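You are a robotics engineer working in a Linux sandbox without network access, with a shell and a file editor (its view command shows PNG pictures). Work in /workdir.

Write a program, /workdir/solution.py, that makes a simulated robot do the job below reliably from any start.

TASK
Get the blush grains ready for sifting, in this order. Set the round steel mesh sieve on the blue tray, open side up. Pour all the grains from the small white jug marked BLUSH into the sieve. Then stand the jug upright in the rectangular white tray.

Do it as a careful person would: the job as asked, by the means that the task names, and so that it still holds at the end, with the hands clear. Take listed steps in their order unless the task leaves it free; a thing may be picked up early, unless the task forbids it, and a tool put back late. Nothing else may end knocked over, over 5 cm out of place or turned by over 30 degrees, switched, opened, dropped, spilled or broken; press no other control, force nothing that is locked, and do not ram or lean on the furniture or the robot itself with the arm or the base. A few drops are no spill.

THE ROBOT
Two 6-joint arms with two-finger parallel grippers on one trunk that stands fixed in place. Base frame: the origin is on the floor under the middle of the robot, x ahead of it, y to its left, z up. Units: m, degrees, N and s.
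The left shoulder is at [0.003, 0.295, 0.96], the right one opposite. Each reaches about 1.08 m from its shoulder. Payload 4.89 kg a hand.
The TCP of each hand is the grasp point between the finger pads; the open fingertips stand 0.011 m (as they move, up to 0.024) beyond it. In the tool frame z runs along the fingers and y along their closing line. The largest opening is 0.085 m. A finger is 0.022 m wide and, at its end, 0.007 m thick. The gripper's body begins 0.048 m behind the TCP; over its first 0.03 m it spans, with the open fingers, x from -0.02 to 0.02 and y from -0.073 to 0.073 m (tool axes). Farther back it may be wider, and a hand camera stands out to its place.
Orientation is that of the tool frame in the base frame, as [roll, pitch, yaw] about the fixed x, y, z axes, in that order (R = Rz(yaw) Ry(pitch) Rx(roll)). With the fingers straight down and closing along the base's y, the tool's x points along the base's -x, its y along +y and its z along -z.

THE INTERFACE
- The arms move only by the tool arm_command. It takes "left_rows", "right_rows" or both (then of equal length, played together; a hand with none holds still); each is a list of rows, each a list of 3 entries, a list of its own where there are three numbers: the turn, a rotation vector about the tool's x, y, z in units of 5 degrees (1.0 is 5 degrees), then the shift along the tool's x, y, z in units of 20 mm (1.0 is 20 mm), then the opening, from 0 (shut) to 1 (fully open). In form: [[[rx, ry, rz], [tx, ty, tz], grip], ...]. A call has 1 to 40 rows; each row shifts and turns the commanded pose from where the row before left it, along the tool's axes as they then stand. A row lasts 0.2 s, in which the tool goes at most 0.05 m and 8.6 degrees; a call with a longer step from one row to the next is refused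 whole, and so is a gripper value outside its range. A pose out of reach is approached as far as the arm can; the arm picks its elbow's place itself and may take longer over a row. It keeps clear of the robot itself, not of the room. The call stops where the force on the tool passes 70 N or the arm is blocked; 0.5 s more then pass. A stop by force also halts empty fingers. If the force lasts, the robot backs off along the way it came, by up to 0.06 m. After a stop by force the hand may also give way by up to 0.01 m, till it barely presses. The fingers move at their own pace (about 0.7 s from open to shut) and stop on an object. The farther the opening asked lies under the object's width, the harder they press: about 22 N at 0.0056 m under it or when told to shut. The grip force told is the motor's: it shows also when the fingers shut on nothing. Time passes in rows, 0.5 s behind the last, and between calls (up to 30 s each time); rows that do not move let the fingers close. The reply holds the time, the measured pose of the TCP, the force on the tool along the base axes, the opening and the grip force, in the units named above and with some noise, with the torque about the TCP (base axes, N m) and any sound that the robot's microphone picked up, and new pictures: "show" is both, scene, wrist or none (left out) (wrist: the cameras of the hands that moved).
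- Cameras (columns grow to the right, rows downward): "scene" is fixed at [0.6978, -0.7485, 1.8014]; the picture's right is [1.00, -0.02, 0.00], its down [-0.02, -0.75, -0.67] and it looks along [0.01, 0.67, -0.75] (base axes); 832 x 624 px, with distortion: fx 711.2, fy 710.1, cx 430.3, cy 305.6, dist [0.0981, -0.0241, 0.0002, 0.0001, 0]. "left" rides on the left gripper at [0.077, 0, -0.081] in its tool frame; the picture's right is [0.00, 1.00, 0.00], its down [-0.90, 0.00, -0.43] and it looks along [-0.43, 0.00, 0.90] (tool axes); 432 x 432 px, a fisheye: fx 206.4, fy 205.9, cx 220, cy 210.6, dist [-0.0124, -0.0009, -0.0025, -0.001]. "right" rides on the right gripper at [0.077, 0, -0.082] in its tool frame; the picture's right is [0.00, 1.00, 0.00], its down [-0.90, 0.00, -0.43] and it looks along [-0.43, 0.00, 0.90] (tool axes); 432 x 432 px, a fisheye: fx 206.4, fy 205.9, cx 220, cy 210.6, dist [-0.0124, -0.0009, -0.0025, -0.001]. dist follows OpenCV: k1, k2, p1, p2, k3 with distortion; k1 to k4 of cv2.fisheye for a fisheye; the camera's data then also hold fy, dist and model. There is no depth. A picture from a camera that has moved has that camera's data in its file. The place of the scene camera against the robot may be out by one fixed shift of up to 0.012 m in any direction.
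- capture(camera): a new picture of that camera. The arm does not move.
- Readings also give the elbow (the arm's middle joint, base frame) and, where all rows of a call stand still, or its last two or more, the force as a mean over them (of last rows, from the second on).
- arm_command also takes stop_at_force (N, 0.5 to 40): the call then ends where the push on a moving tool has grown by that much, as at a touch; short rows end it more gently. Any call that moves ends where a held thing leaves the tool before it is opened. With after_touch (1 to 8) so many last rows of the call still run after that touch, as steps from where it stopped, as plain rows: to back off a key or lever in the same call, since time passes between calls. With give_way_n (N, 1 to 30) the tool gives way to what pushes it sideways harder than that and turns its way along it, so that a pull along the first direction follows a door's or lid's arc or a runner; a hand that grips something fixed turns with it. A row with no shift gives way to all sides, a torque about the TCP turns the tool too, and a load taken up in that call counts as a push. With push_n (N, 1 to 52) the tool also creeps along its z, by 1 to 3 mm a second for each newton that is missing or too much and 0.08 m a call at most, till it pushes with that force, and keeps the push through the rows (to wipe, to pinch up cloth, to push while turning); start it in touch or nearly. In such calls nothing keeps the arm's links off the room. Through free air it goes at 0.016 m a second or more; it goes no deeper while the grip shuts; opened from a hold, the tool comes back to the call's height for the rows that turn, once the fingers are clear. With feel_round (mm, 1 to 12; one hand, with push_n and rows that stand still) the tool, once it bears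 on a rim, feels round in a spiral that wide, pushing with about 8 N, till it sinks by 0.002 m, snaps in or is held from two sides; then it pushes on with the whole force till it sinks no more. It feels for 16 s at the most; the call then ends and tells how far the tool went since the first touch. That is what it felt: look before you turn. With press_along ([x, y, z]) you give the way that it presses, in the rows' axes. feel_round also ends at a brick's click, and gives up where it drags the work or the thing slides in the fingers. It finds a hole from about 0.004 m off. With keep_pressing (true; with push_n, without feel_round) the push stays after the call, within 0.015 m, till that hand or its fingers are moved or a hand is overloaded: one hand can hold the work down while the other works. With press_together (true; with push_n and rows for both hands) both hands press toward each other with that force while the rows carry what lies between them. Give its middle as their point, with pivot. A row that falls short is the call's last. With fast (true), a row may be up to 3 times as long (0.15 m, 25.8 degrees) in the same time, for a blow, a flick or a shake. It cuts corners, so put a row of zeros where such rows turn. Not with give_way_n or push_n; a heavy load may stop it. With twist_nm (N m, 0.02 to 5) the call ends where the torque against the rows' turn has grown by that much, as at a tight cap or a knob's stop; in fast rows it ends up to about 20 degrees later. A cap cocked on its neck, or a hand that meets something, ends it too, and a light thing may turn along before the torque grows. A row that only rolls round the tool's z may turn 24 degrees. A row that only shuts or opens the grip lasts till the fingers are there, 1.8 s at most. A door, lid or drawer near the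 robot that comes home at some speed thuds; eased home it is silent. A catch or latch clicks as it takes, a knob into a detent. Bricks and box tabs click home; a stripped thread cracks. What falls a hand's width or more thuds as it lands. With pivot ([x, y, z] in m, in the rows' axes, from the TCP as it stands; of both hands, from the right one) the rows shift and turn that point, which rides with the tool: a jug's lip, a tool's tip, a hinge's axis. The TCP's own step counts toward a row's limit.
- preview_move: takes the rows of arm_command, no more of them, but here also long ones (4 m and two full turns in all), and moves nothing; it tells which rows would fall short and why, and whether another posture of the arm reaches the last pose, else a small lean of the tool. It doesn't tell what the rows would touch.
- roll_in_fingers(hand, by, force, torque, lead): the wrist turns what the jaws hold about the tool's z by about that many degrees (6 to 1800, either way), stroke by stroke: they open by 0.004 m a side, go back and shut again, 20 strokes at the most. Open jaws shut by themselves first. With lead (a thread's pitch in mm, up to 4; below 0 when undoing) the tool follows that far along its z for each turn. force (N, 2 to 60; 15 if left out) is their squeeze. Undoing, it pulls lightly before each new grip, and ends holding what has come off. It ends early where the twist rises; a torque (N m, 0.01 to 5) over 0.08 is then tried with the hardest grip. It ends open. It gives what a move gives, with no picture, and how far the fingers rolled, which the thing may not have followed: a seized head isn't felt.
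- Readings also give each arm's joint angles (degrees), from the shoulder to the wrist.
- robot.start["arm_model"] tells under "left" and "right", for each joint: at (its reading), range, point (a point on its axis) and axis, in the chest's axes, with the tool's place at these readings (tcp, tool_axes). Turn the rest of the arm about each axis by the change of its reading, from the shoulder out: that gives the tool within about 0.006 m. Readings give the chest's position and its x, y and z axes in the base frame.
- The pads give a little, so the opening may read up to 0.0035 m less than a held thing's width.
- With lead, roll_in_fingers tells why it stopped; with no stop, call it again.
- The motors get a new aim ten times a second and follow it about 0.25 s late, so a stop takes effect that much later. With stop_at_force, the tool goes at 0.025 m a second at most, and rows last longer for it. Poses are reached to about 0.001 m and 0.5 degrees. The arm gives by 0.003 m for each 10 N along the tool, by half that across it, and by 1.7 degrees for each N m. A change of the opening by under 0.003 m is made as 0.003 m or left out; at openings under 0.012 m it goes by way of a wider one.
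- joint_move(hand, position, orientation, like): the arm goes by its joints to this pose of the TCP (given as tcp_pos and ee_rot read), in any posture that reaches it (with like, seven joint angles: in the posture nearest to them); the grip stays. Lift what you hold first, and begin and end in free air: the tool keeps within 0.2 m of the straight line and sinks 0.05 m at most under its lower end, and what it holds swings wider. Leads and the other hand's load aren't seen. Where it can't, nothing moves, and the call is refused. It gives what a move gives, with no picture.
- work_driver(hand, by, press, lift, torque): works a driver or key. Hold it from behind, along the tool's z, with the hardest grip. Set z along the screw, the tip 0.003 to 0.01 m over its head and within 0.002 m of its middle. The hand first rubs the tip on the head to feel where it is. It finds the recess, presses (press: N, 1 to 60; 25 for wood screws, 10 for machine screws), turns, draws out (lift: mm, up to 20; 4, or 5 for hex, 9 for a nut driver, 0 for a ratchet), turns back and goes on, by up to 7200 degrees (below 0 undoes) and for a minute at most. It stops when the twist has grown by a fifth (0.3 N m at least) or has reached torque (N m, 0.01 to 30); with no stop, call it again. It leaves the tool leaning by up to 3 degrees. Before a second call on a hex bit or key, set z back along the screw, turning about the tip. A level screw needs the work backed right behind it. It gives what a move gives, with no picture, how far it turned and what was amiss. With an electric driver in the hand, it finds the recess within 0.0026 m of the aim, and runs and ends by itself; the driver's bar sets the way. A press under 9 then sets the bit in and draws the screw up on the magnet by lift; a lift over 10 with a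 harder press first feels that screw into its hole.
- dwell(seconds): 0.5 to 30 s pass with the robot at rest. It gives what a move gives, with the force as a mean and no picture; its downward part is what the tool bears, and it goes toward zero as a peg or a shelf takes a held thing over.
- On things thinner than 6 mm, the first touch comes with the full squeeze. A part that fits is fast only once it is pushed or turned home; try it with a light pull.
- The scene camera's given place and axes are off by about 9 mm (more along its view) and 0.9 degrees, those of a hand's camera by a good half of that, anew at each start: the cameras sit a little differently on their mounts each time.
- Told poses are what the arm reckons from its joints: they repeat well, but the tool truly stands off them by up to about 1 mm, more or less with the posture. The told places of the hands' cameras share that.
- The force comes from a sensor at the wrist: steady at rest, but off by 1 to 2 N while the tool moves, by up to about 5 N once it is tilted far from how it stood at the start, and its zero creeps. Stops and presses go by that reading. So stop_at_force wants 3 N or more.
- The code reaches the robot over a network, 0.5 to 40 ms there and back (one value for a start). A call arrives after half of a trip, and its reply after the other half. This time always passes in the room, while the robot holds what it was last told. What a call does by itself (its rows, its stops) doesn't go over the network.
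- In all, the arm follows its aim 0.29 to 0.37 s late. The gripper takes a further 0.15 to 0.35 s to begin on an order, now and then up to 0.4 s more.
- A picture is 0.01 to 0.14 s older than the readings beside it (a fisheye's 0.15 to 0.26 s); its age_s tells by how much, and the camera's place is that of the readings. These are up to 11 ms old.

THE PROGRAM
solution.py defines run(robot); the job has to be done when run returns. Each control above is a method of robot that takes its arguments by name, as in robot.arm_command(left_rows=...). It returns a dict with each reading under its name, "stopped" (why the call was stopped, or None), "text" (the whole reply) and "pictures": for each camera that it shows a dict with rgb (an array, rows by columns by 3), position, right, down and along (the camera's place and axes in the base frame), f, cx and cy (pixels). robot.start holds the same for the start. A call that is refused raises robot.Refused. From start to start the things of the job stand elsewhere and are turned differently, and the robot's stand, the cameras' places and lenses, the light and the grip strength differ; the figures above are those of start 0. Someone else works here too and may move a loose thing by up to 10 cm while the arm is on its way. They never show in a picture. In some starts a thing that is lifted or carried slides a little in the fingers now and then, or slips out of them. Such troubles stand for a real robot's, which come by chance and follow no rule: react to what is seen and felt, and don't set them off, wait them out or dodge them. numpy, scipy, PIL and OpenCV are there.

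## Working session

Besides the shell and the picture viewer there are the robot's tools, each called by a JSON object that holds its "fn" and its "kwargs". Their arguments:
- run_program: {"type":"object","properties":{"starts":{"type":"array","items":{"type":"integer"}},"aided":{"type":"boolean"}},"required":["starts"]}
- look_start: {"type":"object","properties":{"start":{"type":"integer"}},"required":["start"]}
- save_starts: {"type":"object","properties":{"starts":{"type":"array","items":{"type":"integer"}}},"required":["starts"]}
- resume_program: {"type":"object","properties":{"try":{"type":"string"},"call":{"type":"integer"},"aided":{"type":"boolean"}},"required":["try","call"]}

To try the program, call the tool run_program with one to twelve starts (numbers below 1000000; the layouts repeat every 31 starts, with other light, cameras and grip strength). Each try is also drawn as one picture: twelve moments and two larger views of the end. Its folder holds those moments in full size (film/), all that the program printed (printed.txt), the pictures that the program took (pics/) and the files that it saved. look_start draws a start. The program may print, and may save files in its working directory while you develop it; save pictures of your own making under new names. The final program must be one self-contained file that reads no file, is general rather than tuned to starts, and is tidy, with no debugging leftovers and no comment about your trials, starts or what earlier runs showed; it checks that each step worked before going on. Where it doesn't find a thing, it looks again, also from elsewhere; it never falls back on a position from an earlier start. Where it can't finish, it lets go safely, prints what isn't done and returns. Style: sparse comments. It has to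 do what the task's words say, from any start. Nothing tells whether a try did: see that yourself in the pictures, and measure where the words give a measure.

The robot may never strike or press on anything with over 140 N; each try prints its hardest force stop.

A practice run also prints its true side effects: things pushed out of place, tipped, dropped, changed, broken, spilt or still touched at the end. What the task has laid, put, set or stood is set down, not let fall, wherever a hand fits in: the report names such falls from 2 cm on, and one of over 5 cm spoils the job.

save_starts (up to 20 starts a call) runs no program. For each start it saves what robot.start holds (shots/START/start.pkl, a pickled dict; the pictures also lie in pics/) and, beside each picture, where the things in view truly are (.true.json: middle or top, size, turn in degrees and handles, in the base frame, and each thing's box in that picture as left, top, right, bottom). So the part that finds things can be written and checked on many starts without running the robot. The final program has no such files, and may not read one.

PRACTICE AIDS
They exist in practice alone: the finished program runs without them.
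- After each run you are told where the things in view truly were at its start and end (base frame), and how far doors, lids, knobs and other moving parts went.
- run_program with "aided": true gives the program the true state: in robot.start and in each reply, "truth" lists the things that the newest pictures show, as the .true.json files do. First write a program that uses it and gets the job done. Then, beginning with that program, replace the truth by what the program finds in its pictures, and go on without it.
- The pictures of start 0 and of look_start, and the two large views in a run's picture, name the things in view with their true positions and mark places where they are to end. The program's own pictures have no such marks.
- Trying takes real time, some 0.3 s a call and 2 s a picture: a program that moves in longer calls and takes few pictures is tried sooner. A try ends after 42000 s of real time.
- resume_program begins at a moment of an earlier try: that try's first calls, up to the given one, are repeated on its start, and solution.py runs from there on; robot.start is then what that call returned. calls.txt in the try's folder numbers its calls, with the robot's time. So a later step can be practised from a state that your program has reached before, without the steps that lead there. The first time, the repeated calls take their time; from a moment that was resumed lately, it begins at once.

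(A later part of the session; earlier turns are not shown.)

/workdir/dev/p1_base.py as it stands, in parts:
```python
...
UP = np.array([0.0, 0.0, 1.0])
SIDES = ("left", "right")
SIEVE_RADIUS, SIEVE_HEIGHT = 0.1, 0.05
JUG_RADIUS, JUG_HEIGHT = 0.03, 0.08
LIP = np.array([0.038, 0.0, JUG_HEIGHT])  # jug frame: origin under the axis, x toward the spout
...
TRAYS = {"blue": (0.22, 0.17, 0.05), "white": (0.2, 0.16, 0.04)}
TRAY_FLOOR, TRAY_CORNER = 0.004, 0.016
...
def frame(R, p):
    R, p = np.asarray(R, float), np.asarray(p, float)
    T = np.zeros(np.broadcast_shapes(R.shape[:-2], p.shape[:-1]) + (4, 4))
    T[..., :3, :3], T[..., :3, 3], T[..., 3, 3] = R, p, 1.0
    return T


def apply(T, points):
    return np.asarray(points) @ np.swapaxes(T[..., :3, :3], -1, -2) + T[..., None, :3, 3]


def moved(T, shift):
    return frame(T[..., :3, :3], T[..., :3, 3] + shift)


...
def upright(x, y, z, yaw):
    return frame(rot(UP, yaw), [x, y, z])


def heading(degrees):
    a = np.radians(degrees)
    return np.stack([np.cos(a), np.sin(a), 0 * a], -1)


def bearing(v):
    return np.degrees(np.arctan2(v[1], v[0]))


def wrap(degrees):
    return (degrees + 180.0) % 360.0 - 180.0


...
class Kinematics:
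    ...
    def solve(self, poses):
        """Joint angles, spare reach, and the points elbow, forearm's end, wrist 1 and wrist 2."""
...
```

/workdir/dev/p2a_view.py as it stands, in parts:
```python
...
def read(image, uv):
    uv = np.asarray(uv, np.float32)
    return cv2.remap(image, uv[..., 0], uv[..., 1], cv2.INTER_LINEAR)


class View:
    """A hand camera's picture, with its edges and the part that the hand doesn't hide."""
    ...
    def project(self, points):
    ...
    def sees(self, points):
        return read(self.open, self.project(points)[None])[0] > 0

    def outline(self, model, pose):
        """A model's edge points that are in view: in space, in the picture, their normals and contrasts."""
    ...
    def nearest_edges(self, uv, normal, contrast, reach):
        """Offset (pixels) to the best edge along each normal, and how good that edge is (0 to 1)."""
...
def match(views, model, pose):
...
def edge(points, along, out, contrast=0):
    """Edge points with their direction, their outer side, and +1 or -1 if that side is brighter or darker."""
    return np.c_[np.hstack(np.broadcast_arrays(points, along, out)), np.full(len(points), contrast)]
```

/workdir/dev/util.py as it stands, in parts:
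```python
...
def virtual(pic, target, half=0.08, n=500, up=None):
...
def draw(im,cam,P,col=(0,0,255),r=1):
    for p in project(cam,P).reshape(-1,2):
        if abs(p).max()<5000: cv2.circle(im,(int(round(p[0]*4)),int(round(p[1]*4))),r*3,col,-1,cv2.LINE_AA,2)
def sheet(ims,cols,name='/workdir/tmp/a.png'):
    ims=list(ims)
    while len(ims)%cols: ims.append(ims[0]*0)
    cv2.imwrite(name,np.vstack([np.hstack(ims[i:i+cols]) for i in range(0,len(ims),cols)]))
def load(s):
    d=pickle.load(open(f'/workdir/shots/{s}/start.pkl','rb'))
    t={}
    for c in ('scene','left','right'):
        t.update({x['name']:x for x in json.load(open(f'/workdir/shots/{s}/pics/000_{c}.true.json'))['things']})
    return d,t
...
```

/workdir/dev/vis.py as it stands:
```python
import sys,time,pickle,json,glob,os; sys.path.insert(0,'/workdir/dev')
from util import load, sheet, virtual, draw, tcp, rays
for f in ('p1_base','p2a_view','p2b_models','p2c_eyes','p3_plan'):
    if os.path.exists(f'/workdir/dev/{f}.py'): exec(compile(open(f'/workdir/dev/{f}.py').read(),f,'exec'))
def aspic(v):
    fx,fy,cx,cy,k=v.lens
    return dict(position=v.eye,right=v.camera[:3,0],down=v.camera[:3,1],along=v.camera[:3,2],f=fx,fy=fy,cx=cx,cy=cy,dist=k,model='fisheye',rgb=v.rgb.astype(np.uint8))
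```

View /workdir/tmp/a.png

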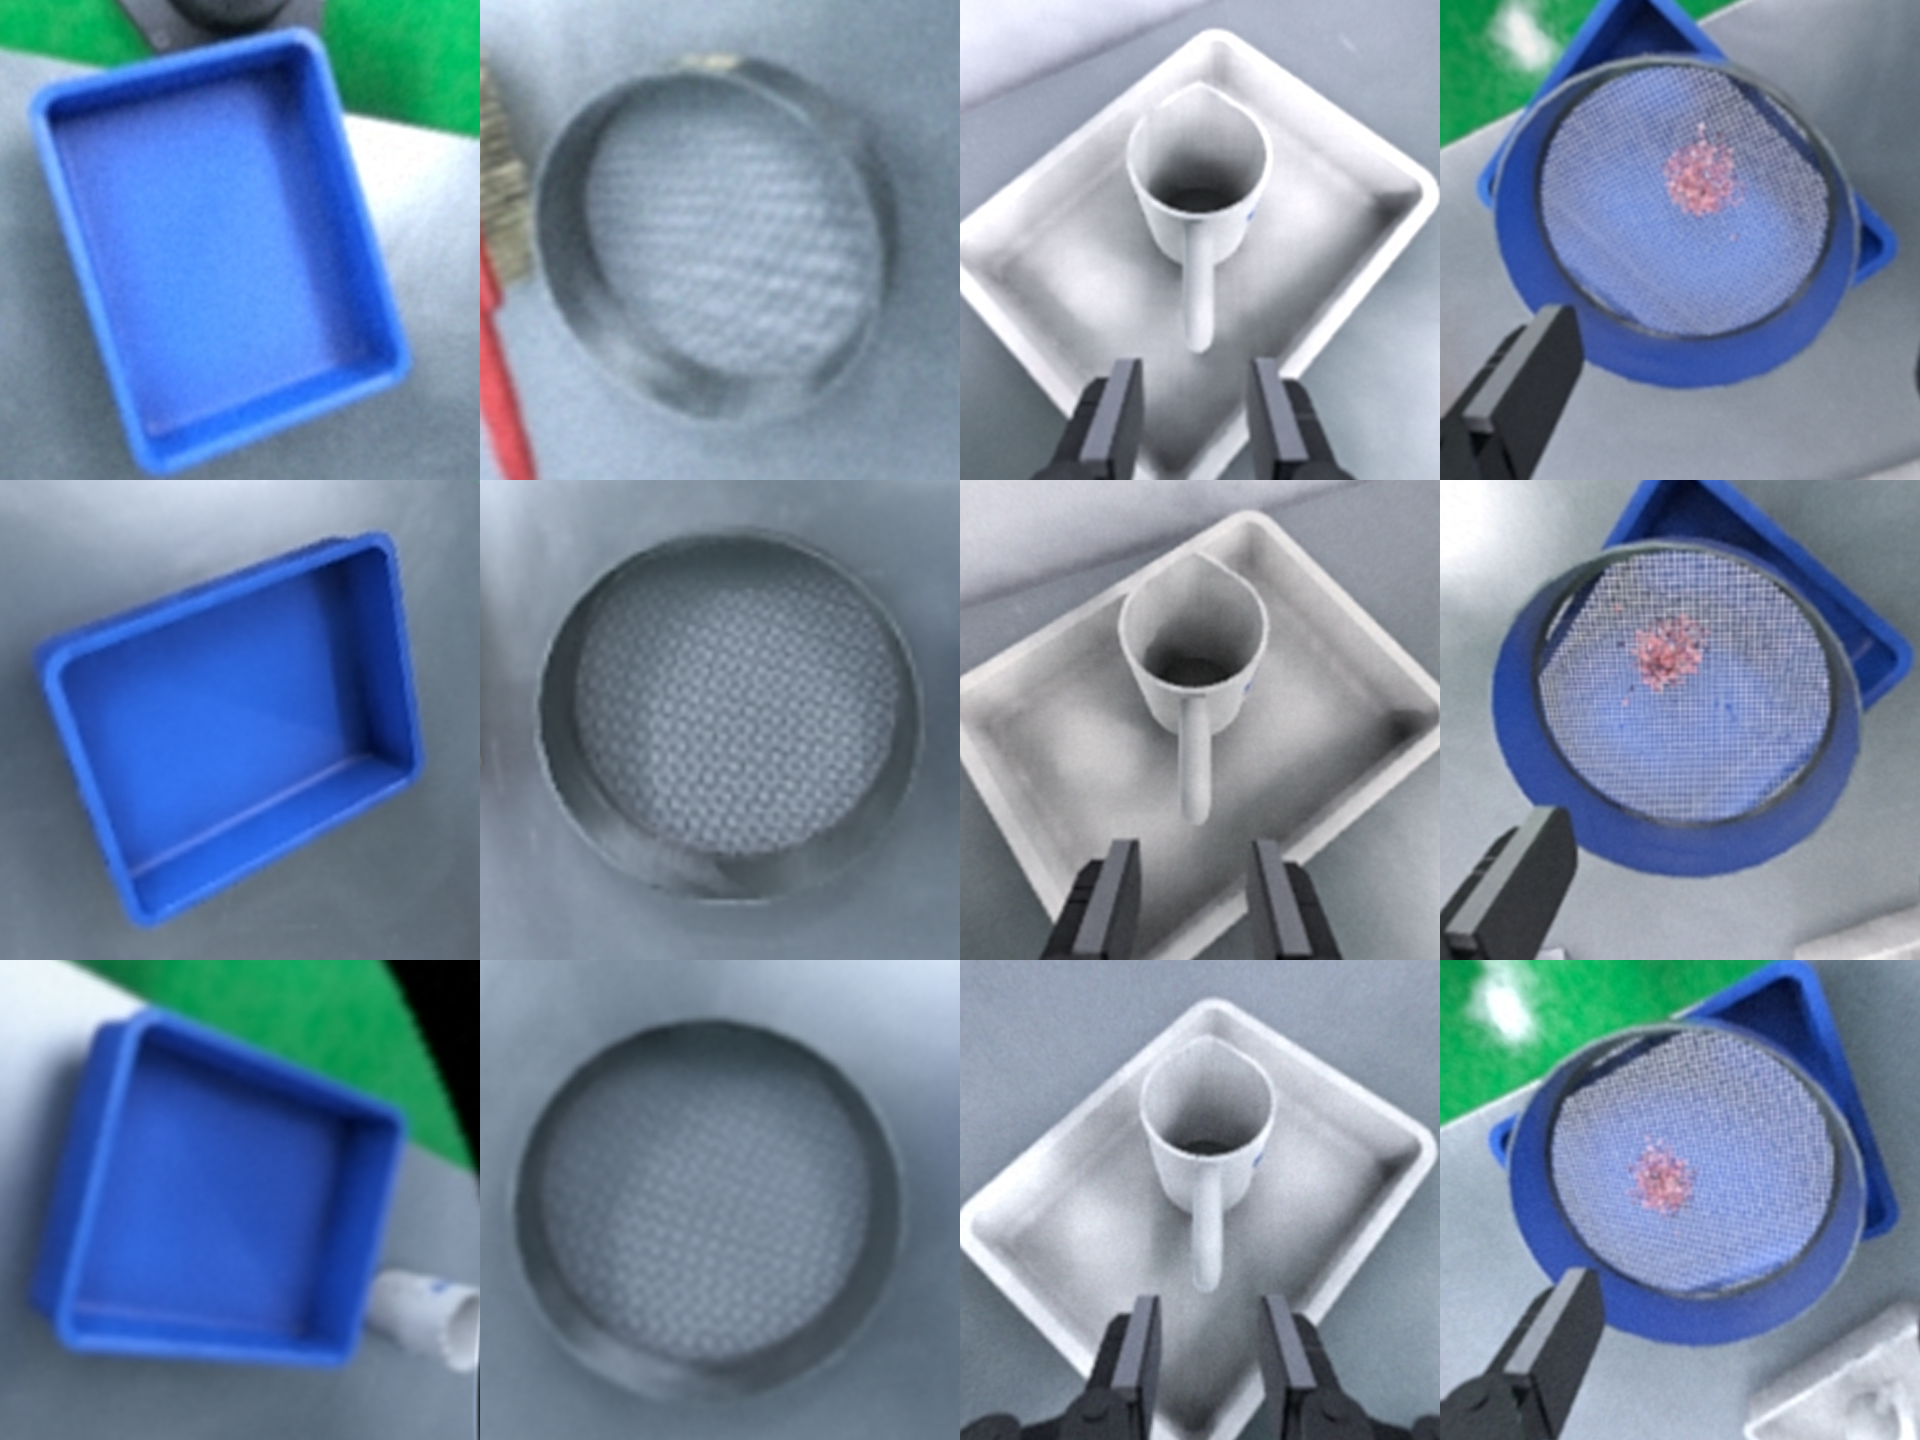

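```bash
cd /workdir && cat > dev/p2b_models.py <<'E'


def circle(radius, z, count):
    out = heading(np.arange(count) * 360.0 / count)
    return radius * out + z * UP, np.cross(UP, out), out


def curve(points, count):
    """Evenly spaced points along a polyline, and its direction there."""
    points = np.asarray(points, float)
    run = np.append(0, np.cumsum(np.linalg.norm(np.diff(points, axis=0), axis=1)))
    marks = np.linspace(0, run[-1], 2 * count + 1)
    dense = np.stack([np.interp(marks, run, c) for c in points.T], -1)
    along = dense[2::2] - dense[:-2:2]
    return dense[1::2], along / np.linalg.norm(along, axis=1, keepdims=True)


def seen_inside(points, eye, radius, top):
    """Whether points in an open cylinder can be seen through its mouth."""
    mouth = points + (eye - points) * ((top - points[:, 2]) / (eye[2] - points[:, 2]))[:, None]
    return (np.hypot(mouth[:, 0], mouth[:, 1]) < radius) & (eye[2] > top)


def sieve_model(eye):
    rim, along, out = circle(SIEVE_RADIUS - 0.0003, SIEVE_HEIGHT, 96)
    mesh, foot = circle(SIEVE_RADIUS - 0.003, 0.004, 96)[0], circle(SIEVE_RADIUS, 0, 96)[0]
    facing = out @ eye - SIEVE_RADIUS
    return np.vstack([edge(rim, along, out), edge(foot, along, out)[facing > 0.03][::2],
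                      edge(mesh, along, out, -1)[seen_inside(mesh, eye, SIEVE_RADIUS - 0.006, SIEVE_HEIGHT)][::2]])


def rounded_rectangle(name, inset, z):
    corner = TRAY_CORNER - inset
    centres = np.array([[1, 1, 0], [-1, 1, 0], [-1, -1, 0], [1, -1, 0]]) * (np.array(TRAYS[name]) / 2 - TRAY_CORNER)
    points = np.vstack([c + corner * heading(90.0 * k + np.linspace(0, 90, 7)) for k, c in enumerate(centres)])
    return np.vstack([points, points[:1]]) + z * UP


def tray_model(name):
    rims = []
    for inset, count, contrast in ((0.0, 110, 0), (0.01, 60, 1)):
        points, along = curve(rounded_rectangle(name, inset, TRAYS[name][2]), count)
        rims.append(edge(points, along, np.cross(along, UP), -1 if name == "white" and not inset else contrast))
    edges = np.vstack(rims)
    return lambda eye: edges


def jug_rim(inset):
    angles = np.linspace(0, 360, 73)
    spout = np.clip(1 - np.abs(wrap(angles)) / 36.0, 0, 1) ** 1.6
    return (JUG_RADIUS - inset + (LIP[0] - JUG_RADIUS) * spout)[:, None] * heading(angles) + JUG_HEIGHT * UP


HANDLE = np.array([[x, 0, z] for x, z in (
    (-0.034, 0.07), (-0.058, 0.0675), (-0.0665, 0.064), (-0.07, 0.056), (-0.07, 0.03), (-0.0665, 0.0225), (-0.058, 0.02),
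    (-0.034, 0.02))])
HANDLE_RADIUS, JUG_FOOT_RADIUS = 0.006, 0.028


def jug_model(eye):
    rim, along = curve(jug_rim(0.0), 48)
    out = np.cross(along, UP)
    facing = ((eye - rim) * out).sum(1) > 0
    parts = [edge(rim, along, out, -1)[~facing | (eye[2] < JUG_HEIGHT)]]
    if eye[2] > JUG_HEIGHT + 0.01:
        parts.append(edge(*(a[facing] for a in (curve(jug_rim(0.002), 48)[0], along, out)), 1))
    foot, along, out = circle(JUG_FOOT_RADIUS, 0.0, 36)
    parts.append(edge(foot, along, out, -1)[((eye - foot) * out).sum(1) * eye[2] > 0.02 * abs(eye[2])])
    flat = np.hypot(eye[0], eye[1])
    for side in (-1, 1) if flat > 0.06 else ():
        out = heading(bearing(eye) + side * np.degrees(np.arccos(0.021 / flat + 0.025 * (eye[2] / flat))))
        parts.append(edge(*curve([JUG_FOOT_RADIUS * out, JUG_RADIUS * out + 0.07 * UP], 10), out, -1))
    middle, along = curve(HANDLE, 20)
    sight = eye - middle
    across = np.cross(along, sight)
    slant = np.linalg.norm(across, axis=1) / np.linalg.norm(sight, axis=1)
    across /= np.linalg.norm(across, axis=1, keepdims=True) + 1e-12
    ray = middle[:, None] + np.linspace(0.005, 0.13, 14)[:, None] * (sight / np.linalg.norm(sight, axis=1)[:, None])[:, None]
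    hidden = ((np.hypot(ray[..., 0], ray[..., 1]) < JUG_RADIUS + 0.001) & (np.abs(ray[..., 2] - 0.04) < 0.04)).any(1)
    for side in (-1, 1):
        parts.append(edge(middle + side * HANDLE_RADIUS * across, along, side * across, -1)[~hidden & (slant > 0.3)])
    return np.vstack(parts)


MODELS = {"sieve": sieve_model, "jug": jug_model, "blue": tray_model("blue"), "white": tray_model("white")}
E
cat > dev/truthfit.py <<'E'
exec(open('/workdir/dev/vis.py').read())
NAMES={'sieve':'test sieve','jug':'blush jug','blue':'catch tray','white':'tray'}
def true_pose(t,n):
    x=t.get(NAMES[n])
    if x is None or x['tilt']>0: return None
    T=upright(*x['centre'][:2],x['centre'][2]-x['size'][2]/2,x['yaw'])
    return moved(T,0.0195*T[:3,0]) if n=='jug' else T
def mkview(l,mount=np.eye(4)):
    return View(l['pic'],tcp(l['state'],l['side']),l['state'][l['side']+'_opening'],mount)
def fit_mount(items,reaches=(12,8,5,3,2,2,2)):
    """items: (view, model, pose). common mount"""
    base={id(v):v.camera.copy() for v,_,_ in items}
    scale=np.r_[[.006]*3,[np.radians(.5)]*3]; ch=np.zeros(6); M=np.eye(4)
    for reach in reaches:
        A,b,tr=[],[],[]
        for v,m,p in items:
            v.camera=base[id(v)]@M; v.eye=v.camera[:3,3]
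            pts,uv,n,c=v.outline(m,p)
            if len(pts)<8: continue
            r=reach*min(1.5,max(0.5,0.2/np.linalg.norm(pts.mean(0)-v.eye))) if reach>3 else reach
            o,q=v.nearest_edges(uv,n,c,r)
            sl=np.stack([((v.project(pts+1e-4*e)-uv)*n).sum(1)/1e-4 for e in np.eye(3)],1)
            R=base[id(v)][:3,:3]
            A.append(-np.c_[sl@R,np.cross(pts-v.eye,sl)@R]*scale); b.append(o); tr.append(q**2/2)
        A,b,tr=np.vstack(A),np.concatenate(b),np.concatenate(tr); st=np.zeros(6)
        for w_ in (1,.6,.35,.25):
            w=tr/(1+((b-A@st)/max(w_*reach,.8))**2)**2
            st=np.linalg.solve((A.T*w)@A+np.eye(6),(A.T*w)@b-ch)
        ch+=st; M=frame(Rotation.from_rotvec(ch[3:]*scale[3:]).as_matrix(),ch[:3]*scale[:3])
    for v,m,p in items: v.camera=base[id(v)]@M; v.eye=v.camera[:3,3]
    return M
def items_of(log,side):
    it=[]
    for l in log:
        if l['side']!=side or l['tag'].startswith(('pour','lost')): continue
        v=mkview(l); v.tag=l['tag']
        ps={n:true_pose(l['truth'],n) for n in NAMES}
        for n,p in ps.items():
            if p is None or np.linalg.norm(p[:3,3]-v.eye)>0.55: continue
            if n=='blue' and (ps['sieve'] is None or ps['sieve'][2,3]>0.89): continue
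            it.append((v,MODELS[n],p))
    return it
def vec(M): return np.r_[M[:3,3]*1000,Rotation.from_matrix(M[:3,:3]).as_rotvec(degrees=True)]
RUNS=sorted(glob.glob('/workdir/runs/00[567]*/log.pkl'))
if __name__=='__main__':
    out={}
    for r in RUNS:
        log=pickle.load(open(r,'rb'))
        for side in SIDES:
            it=items_of(log,side); M=fit_mount(it); out[r,side]=M
            print(r.split('/')[3],side,len(it),vec(M).round(2),np.mean([match([v],m,p) for v,m,p in it]).round(2))
    pickle.dump(out,open('/workdir/tmp/mounts.pkl','wb'))
E
python3 dev/truthfit.py
```

```text
005_start5 left 3 [-3.970e+00 -2.110e+00  1.096e+01  2.500e-01  1.000e-02  1.600e-01] 0.46
005_start5 right 16 [ 6.99  1.54  4.11 -0.08 -0.07 -0.43] 0.24
006_start0 left 2 [ 4.42  0.88 -2.03 -0.15 -0.42  0.5 ] 0.65
006_start0 right 9 [ 1.64  1.98 -4.87 -0.07  0.57  0.09] 0.22
006_start1 left 22 [ 4.94  0.6   2.45  0.11 -0.66  1.43] 0.25
006_start1 right 11 [-0.52  3.86 -0.15  0.09 -0.19  0.11] 0.28
006_start4 left 23 [ 2.3   0.16 -0.16 -1.07 -0.38  0.2 ] 0.27
006_start4 right 23 [ 1.17 -5.45 -4.43  0.28  0.44  0.73] 0.16
007_start0 left 22 [ 4.06  6.71 -5.19  0.13 -0.45  0.44] 0.43
007_start0 right 17 [ 1.61  1.42 -5.25 -0.31  0.6   0.16] 0.2
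007_start10 left 12 [-9.07  7.89 11.59  0.21 -0.23  0.44] 0.46
007_start10 right 20 [-8.6   1.77 -8.79  0.17 -0.04  0.08] 0.22
007_start11 left 22 [ 0.38 -0.53  3.29  0.01 -0.54 -0.56] 0.38
007_start11 right 11 [ 8.79 -1.13 -2.79 -0.31 -0.8   0.22] 0.26
007_start13 left 27 [-0.28  4.53  3.73  0.38 -1.08 -0.34] 0.35
007_start13 right 16 [10.34  2.5  -2.83  1.17 -0.8   0.64] 0.2
007_start14 left 24 [ 3.06  1.62 -7.96  0.17  0.44 -0.23] 0.36
007_start14 right 11 [-0.01 -0.09  6.63  0.12 -0.07 -0.34] 0.25
007_start15 left 2 [-2.3  -0.49  5.    0.08  0.2  -0.36] 0.59
007_start15 right 6 [ 0.09 -4.21  0.14 -0.43 -0.06  0.29] 0.3
007_start16 left 2 [ 1.68 -2.63 -1.78 -0.22 -0.69  0.62] 0.55
007_start16 right 9 [-3.09  5.57  4.3  -0.05  0.1   0.21] 0.28
007_start17 left 12 [ 3.91  2.65 -1.18  0.59 -0.3  -0.08] 0.31
007_start17 right 13 [ 5.47 -2.74  1.14 -0.11 -0.05  0.34] 0.29
007_start3 left 23 [ 0.81  5.17 10.19  0.35  0.86 -1.31] 0.26
007_start3 right 8 [ 5.81 -3.43 -8.17 -0.14 -0.03 -0.29] 0.37
007_start7 left 2 [-3.23  1.16  0.09  0.15 -0.16  0.94] 0.64
007_start7 right 6 [ 1.82  1.45 -8.76  0.17 -0.46  0.14] 0.3
007_start8 left 3 [-2.96 -0.34  3.41  0.51 -0.16  0.38] 0.46
007_start8 right 6 [ 0.09 -4.29 -1.64 -0.26  0.98  0.08] 0.3
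007_start9 left 20 [ 0.58  0.26 13.94 -0.13  0.43 -0.95] 0.32
007_start9 right 16 [ 1.31  0.79 -4.07  0.19 -0.68 -0.29] 0.23
```

```bash
cd /workdir && cat > /tmp/z.py <<'E'
__name__='x'
exec(open('/workdir/dev/truthfit.py').read())
mounts=pickle.load(open('tmp/mounts.pkl','rb'))
def overlay(v,m,p,half,n=480,centre=None):
    c=apply(p,[0,0,0.03])[0] if centre is None else centre
    im,cam=virtual(aspic(v),c,half,n)
    pts,uv,nn,cc=v.outline(m,p)
    if len(pts):
        q=v.nearest_edges(uv,nn,cc,1.5)[1]
        draw(im,cam,pts[q>0.3],(0,200,0)); draw(im,cam,pts[q<=0.3],(0,0,255))
    return im
ims=[]
for r in ('007_start0','007_start11','007_start14'):
    f=f'/workdir/runs/{r}/log.pkl'; log=pickle.load(open(f,'rb'))
    g=lambda tag,side:[l for l in log if l['tag']==tag and l['side']==side][-1]
    for l,n,h in ((g('survey','right'),'blue',.15),(g('sieve pre','right'),'sieve',.13),(g('jug after','left'),'white',.14),(g('jug pre','left'),'jug',.08)):
        ims.append(overlay(mkview(l,mounts[f,l['side']]),MODELS[n],true_pose(l['truth'],n),h))
sheet(ims,4)
E
python3 /tmp/z.py
```

```text
(no output)
```

View /workdir/tmp/a.png

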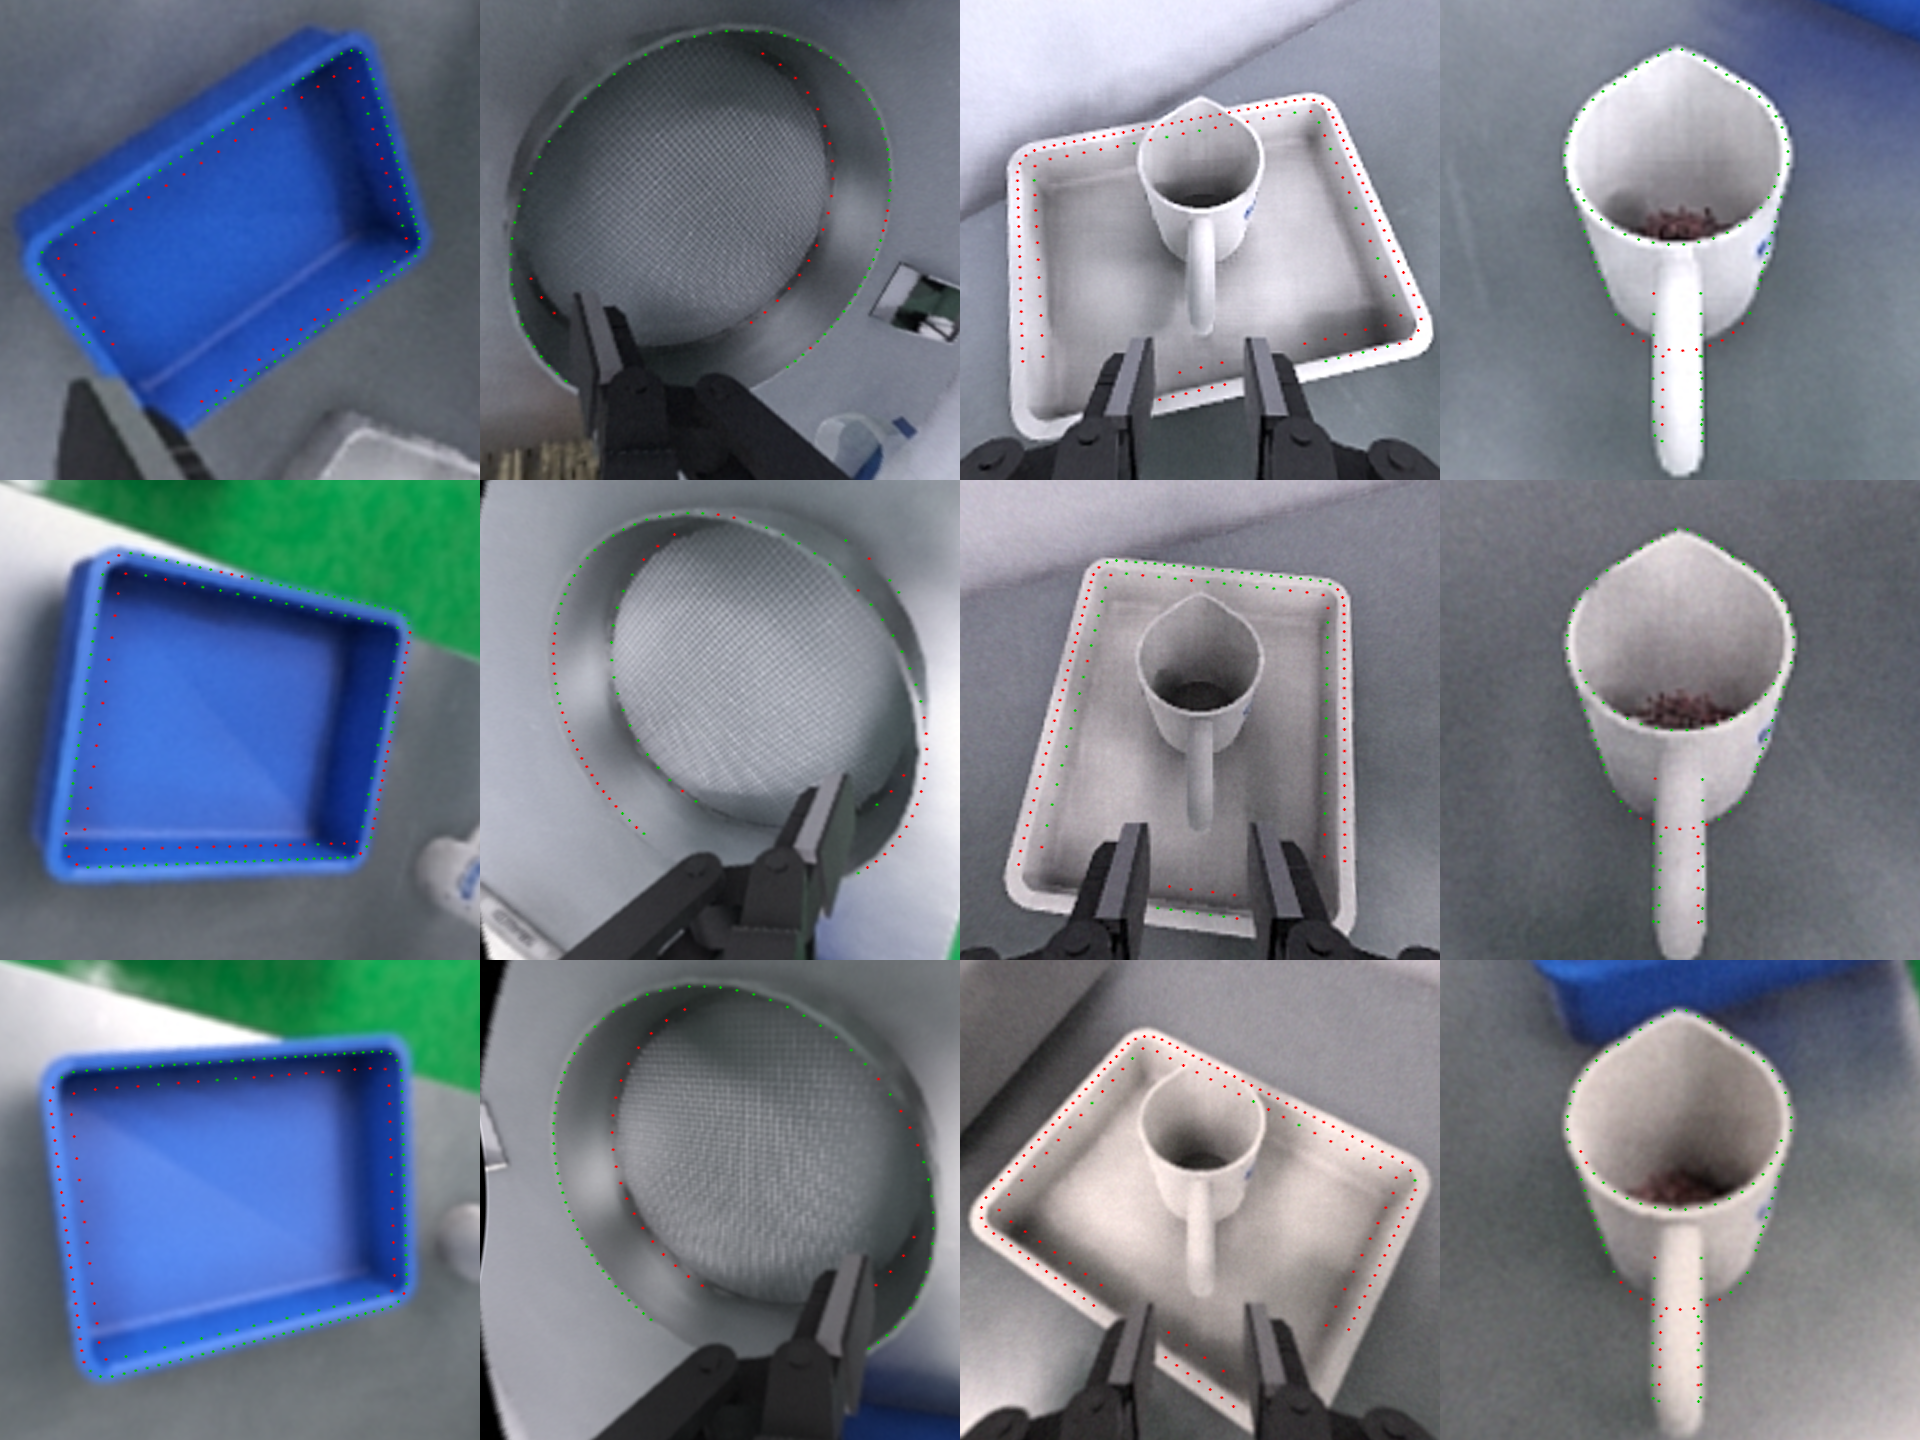

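```bash
cd /workdir && cat > dev/dims.py <<'E'
__name__='x'
exec(open('/workdir/dev/truthfit.py').read())
mounts=pickle.load(open('tmp/mounts.pkl','rb'))
def rr(name,inset,corner,z):
    c=np.array([[1,1,0],[-1,1,0],[-1,-1,0],[1,-1,0]])*(np.array(TRAYS[name])/2-inset-corner)
    p=np.vstack([cc+corner*heading(90.*k+np.linspace(0,90,7)) for k,cc in enumerate(c)])
    return np.vstack([p,p[:1]])+z*UP
def tr(name,inset,corner,n,con):
    p,a=curve(rr(name,inset,corner,TRAYS[name][2]),n); e=edge(p,a,np.cross(a,UP),con); return lambda eye:e
def far(f,s):
    def g(eye):
        e=f(eye); d=((eye-e[:,:3])*e[:,6:9]).sum(1)*s; return e[d<0]
    return g
def srim(eye): return edge(*circle(.1,.05,96))
def smesh(eye):
    m=circle(.097,.004,48); return edge(*m,-1)[seen_inside(m[0],eye,.094,.05)]
def sfoot(eye):
    m=circle(.1,0,48); return edge(*m)[m[2]@eye>.13]
def jrim(inset,con):
    p,a=curve(jug_rim(inset),48); e=edge(p,a,np.cross(a,UP),con); return lambda eye:e
def jfoot(eye):
    f,a,o=circle(.028,0,36); return edge(f,a,o,-1)[(((eye-f)*o).sum(1)>0.02)&(np.abs(f[:,1])>.009)]
def jside(lo,hi):
  def g(eye):
    flat=np.hypot(*eye[:2]); P=[np.zeros((0,10))]
    for s in (-1,1) if flat>.06 else ():
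        o=heading(bearing(eye)+s*np.degrees(np.arccos(.028/flat+.025*eye[2]/flat)))
        P.append(edge(*curve([(.028+.025*lo)*o+lo*UP,(.028+.025*hi)*o+hi*UP],6),o,-1))
    return np.vstack(P)
  return g
F={'blue':{'out':far(tr('blue',-.006,.016,110,0),1),'outn':far(tr('blue',-.006,.016,110,0),-1),'in':far(tr('blue',.002,.008,60,1),1),'inn':far(tr('blue',.002,.008,60,1),-1)},
   'white':{'out':far(tr('white',-.006,.016,110,-1),1),'outn':far(tr('white',-.006,.016,110,-1),-1),'in':far(tr('white',.002,.008,60,1),1),'inn':far(tr('white',.002,.008,60,1),-1)},
   'sieve':{'rim':far(srim,1),'rimn':far(srim,-1),'mesh':smesh,'foot':sfoot},
   'jug':{'rim':far(jrim(0,-1),1),'in':far(jrim(.002,1),-1),'foot':jfoot,'lo':jside(.003,.035),'hi':jside(.035,.07)}}
D={(n,k):np.zeros(2) for n in F for k in F[n]}
def fam(n,k):
    def g(eye):
        e=F[n][k](eye).copy(); e[:,:3]+=D[n,k][0]*e[:,6:9]+D[n,k][1]*UP; return e
    return g
for n in F: MODELS[n]=(lambda n: lambda eye: np.vstack([fam(n,k)(eye) for k in F[n]]))(n)
IT={}
for r in RUNS:
    log=pickle.load(open(r,'rb'))
    for s in SIDES:
        it=items_of(log,s)
        if len(it)>7: IT[r,s]=it
name_of={id(MODELS[n]):n for n in MODELS}
base={id(v):v.camera.copy() for it in IT.values() for v,_,_ in it}
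for rnd in range(6):
    for key,it in IT.items():
        for v,_,_ in it: v.camera=base[id(v)].copy(); v.eye=v.camera[:3,3]
        mounts[key]=fit_mount(it)
    for (n,k) in D:
        A,b,w=[],[],[]; 
        for it in IT.values():
            for v,m,p in it:
                if name_of[id(m)]!=n: continue
                e=fam(n,k)(apply(np.linalg.inv(p),v.eye)[0]); e=e[v.sees(apply(p,e[:,:3]))] if len(e) else e
                if len(e)<3: continue
                pts,uv,nn,c=v.outline(lambda eye:e,p); o,q=v.nearest_edges(uv,nn,c,3)
                A.append(np.stack([((v.project(pts+1e-4*d)-uv)*nn).sum(1)/1e-4 for d in (e[:,6:9]@p[:3,:3].T,UP)],1)); b.append(o); w.append(q**2)
        A,b,w0=np.vstack(A),np.concatenate(b),np.concatenate(w); st=np.zeros(2)
        for s_ in (3,2,1,.8):
            w=w0/(1+((b-A@st)/s_)**2)**2; st=np.linalg.solve((A.T*w)@A+np.diag([1e5,1e6 if k not in('lo','hi') else 1e12]),(A.T*w)@b)
        D[n,k]+=st
        if rnd in(0,5): print(rnd,n,k,(D[n,k]*1000).round(1),len(b),'q',np.sqrt(w0).mean().round(2),'res',np.sqrt((w*(b-A@st)**2).sum()/w.sum()).round(2))
for key in IT: print(key[0].split('/')[3],key[1],np.array2string(vec(mounts[key]),precision=1,suppress_small=True))
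pickle.dump({k:mounts[k] for k in IT},open('tmp/mounts2.pkl','wb'))
E
time python3 dev/dims.py
```

```text
0 blue out [-0.   0.1] 1691 q 0.75 res 0.38
0 blue outn [-0.1 -0.5] 698 q 0.79 res 0.32
0 blue in [-0.8  0.2] 887 q 0.84 res 0.34
0 blue inn [-0.6 -0.6] 410 q 0.69 res 0.37
0 white out [ 0.4 -1.1] 2854 q 0.79 res 0.33
0 white outn [-0.4 -1.2] 1222 q 0.68 res 0.4
0 white in [ 0.2 -1.7] 1548 q 0.52 res 0.38
0 white inn [-0.4  0.3] 651 q 0.4 res 0.33
0 sieve rim [-0.2  0.1] 3749 q 0.72 res 0.4
0 sieve rimn [-0.1  0.1] 2024 q 0.68 res 0.44
0 sieve mesh [-2.3  0.1] 2208 q 0.56 res 0.52
0 sieve foot [0.2 0.8] 530 q 0.66 res 0.37
0 jug rim [ 0.5 -0.2] 2016 q 0.73 res 0.43
0 jug in [0.1 1. ] 1053 q 0.81 res 0.43
0 jug foot [-1.3  0.2] 411 q 0.48 res 0.42
0 jug lo [ 0. -0.] 424 q 0.67 res 0.39
0 jug hi [ 0.2 -0. ] 393 q 0.69 res 0.42
5 blue out [-0.4  0.7] 1689 q 0.75 res 0.36
5 blue outn [-0.7 -0.6] 699 q 0.8 res 0.3
5 blue in [-1.2  0.6] 887 q 0.84 res 0.34
5 blue inn [-1.4 -1.5] 408 q 0.71 res 0.3
5 white out [ 0.6 -1.6] 2857 q 0.8 res 0.32
5 white outn [-1.  -1.9] 1235 q 0.69 res 0.37
5 white in [ 0.3 -2.3] 1554 q 0.54 res 0.36
5 white inn [-0.3  1.1] 636 q 0.39 res 0.31
5 sieve rim [-1.4  0.6] 3716 q 0.76 res 0.38
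5 sieve rimn [-0.5 -0.2] 2014 q 0.71 res 0.44
5 sieve mesh [-3.4 -1.7] 2215 q 0.71 res 0.4
5 sieve foot [0.6 1.3] 529 q 0.67 res 0.38
5 jug rim [0.3 0.8] 2019 q 0.75 res 0.39
5 jug in [-0.2  2.1] 1050 q 0.82 res 0.37
5 jug foot [-1.2  2.9] 399 q 0.54 res 0.35
5 jug lo [-0.2  0. ] 425 q 0.67 res 0.36
5 jug hi [-0.  0.] 396 q 0.7 res 0.39
005_start5 right [ 7.3  2.8  5.4 -0.1 -0.3  0.4]
006_start0 right [ 2.5  0.1 -4.5 -0.5  0.6  0.5]
006_start1 left [ 5.2 -0.   1.7  0.3 -0.1  0. ]
006_start1 right [-0.7  4.7 -1.4 -0.2  0.2  0.5]
006_start4 left [ 1.6  1.2 -3.8 -0.1  0.2 -0.2]
006_start4 right [ 1.8 -7.9 -3.3  0.1  0.2  0. ]
007_start0 left [ 3.3  5.2 -5.7 -0.2 -0.2  0.2]
007_start0 right [ 2.6 -0.3 -4.5 -0.7  0.5  0.5]
007_start10 left [-8.6  6.9  8.8 -0.2 -0.2 -0.3]
007_start10 right [-6.4 -0.8 -9.3 -0.2 -0.4  0.6]
007_start11 left [-0.1 -0.7  2.4  0.3 -0.4  0.1]
007_start11 right [ 6.8 -1.1 -1.9  0.   0.  -0.1]
007_start13 left [-3.2  3.1  3.5  0.   0.2 -0.1]
007_start13 right [ 8.2 -1.2  0.6  0.5 -0.3 -0.1]
007_start14 left [ 3.2  0.3 -9.4 -0.2  0.2  0.5]
007_start14 right [-0.   0.   7.5 -0.3 -0.3  0.2]
007_start16 right [-2.2  4.6  4.3 -0.2  0.   0.4]
007_start17 left [ 3.3  1.5 -2.5  0.3  0.1 -0.5]
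007_start17 right [ 6.5 -4.1  1.6 -0.4 -0.2  0.7]
007_start3 left [ 1.7  4.3  9.7  0.2  0.1 -0.4]
007_start3 right [ 8.7  0.4 -9.2  0.1 -0.1  0.3]
007_start9 left [ 0.5  0.6 13.6  0.4  0.2 -0.5]
007_start9 right [ 0.3  0.3 -3.8 -0.3 -0.6  0.2]
real	0m17.467s
user	0m16.083s
sys	0m1.336s
```

```bash
cd /workdir && cat > dev/fingers.py <<'E'
__name__='x'
exec(open('/workdir/dev/truthfit.py').read())
mounts=pickle.load(open('tmp/mounts2.pkl','rb'))
V=[]
for (r,s),M in mounts.items():
    l=[l for l in pickle.load(open(r,'rb')) if l['side']==s][0]
    v=mkview(l,M); v.open=v.lit; v.name=r.split('/')[3]+s; V.append(v)
def segmodel(S,n=8):
    P=[]
    for m in (1,-1):
        for row in S:
            a,b,o=row.reshape(3,3)*[1,m,1]
            P.append(edge(*curve([a,b],n),o,1))
    e=np.vstack(P); return lambda eye:e
def show(v,S):
    im=cv2.resize(v.rgb[200:432,:,::-1].astype(np.uint8),None,fx=2.2,fy=2.2,interpolation=cv2.INTER_CUBIC)
    im=(255*(im/255.)**0.6).astype(np.uint8)
    pts,uv,n,c=v.outline(segmodel(S),v.tool); q=v.nearest_edges(uv,n,c,1.5)[1]
    for p,qq in zip(((uv-[0,200])+.5)*2.2-.5,q): cv2.circle(im,tuple(np.round(p).astype(int)),1,(0,255,0) if qq>.4 else (0,0,255),-1)
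    return im
def refine(S,V,reaches=(8,6,4,3,2,2)):
    S=S.copy()
    for i in range(len(S)):
        x0=S[i,:6].copy()
        for reach in reaches:
            A,b,w=[],[],[]
            for v in V:
                for m in (1,-1):
                    a,bb,o=S[i].reshape(3,3)*[1,m,1]
                    e=edge(*curve([a,bb],8),o,1); t=(np.arange(8)+.5)/8
                    k=v.sees(apply(v.tool,e[:,:3])); e=e[k]; t=t[k]
                    if not len(e): continue
                    pts,uv,n,c=v.outline(lambda eye:e,v.tool); off,q=v.nearest_edges(uv,n,c,reach)
                    sl=np.stack([((v.project(pts+1e-4*d)-uv)*n).sum(1)/1e-4 for d in v.tool[:3,:3].T],1)*[1,m,1]
                    A.append(np.c_[sl*(1-t)[:,None],sl*t[:,None]]); b.append(off); w.append(q**2)
            A,b,w0=np.vstack(A),np.concatenate(b),np.concatenate(w); st=np.zeros(6)
            for s_ in (1,.6,.4):
                w=w0/(1+((b-A@st)/max(1,s_*reach))**2)**2; lam=1/0.01**2*3
                st=np.linalg.solve((A.T*w)@A+lam*np.eye(6),(A.T*w)@b-lam*(S[i,:6]-x0))
            S[i,:6]+=st
        print(i,(S[i,:6]*1000).round(1),'q',np.sqrt(w0).mean().round(2),'res',np.sqrt((w*(b-A@st)**2).sum()/w.sum()).round(2))
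    return S
E
cat > /tmp/z.py <<'E'
exec(open('/workdir/dev/fingers.py').read())
S=refine(np.load('tmp/seg0.npy'),V); np.save('tmp/seg1.npy',S)
sheet([show(V[i],S) for i in (0,3,8,11,14,21)],2)
E
python3 /tmp/z.py
```

```text
0 [  1.6  49.8   8.5   2.5  49.3 -21.3] q 0.56 res 0.53
1 [-15.   44.8   8.2 -15.4  44.8 -17.9] q 0.56 res 0.54
2 [ 8.8 42.3  9.5 -0.1 46.  16.3] q 0.31 res 0.47
3 [  2.   55.8  -2.1   3.2  55.  -21.2] q 0.57 res 0.53
4 [ -1.   33.1 -44.9  -1.2  24.7 -54.3] q 0.38 res 0.6
5 [ 20.9  36.1 -55.5  19.4  25.6 -63.6] q 0.08 res 0.53
6 [  2.1  61.  -21.8  -0.9  65.9 -23.7] q 0.43 res 0.55
7 [ -9.9   7.9 -28.2 -10.2  16.7 -28.3] q 0.08 res 0.58
8 [ -5.2  57.6 -42.1  -6.9  56.7 -59. ] q 0.37 res 0.51
```

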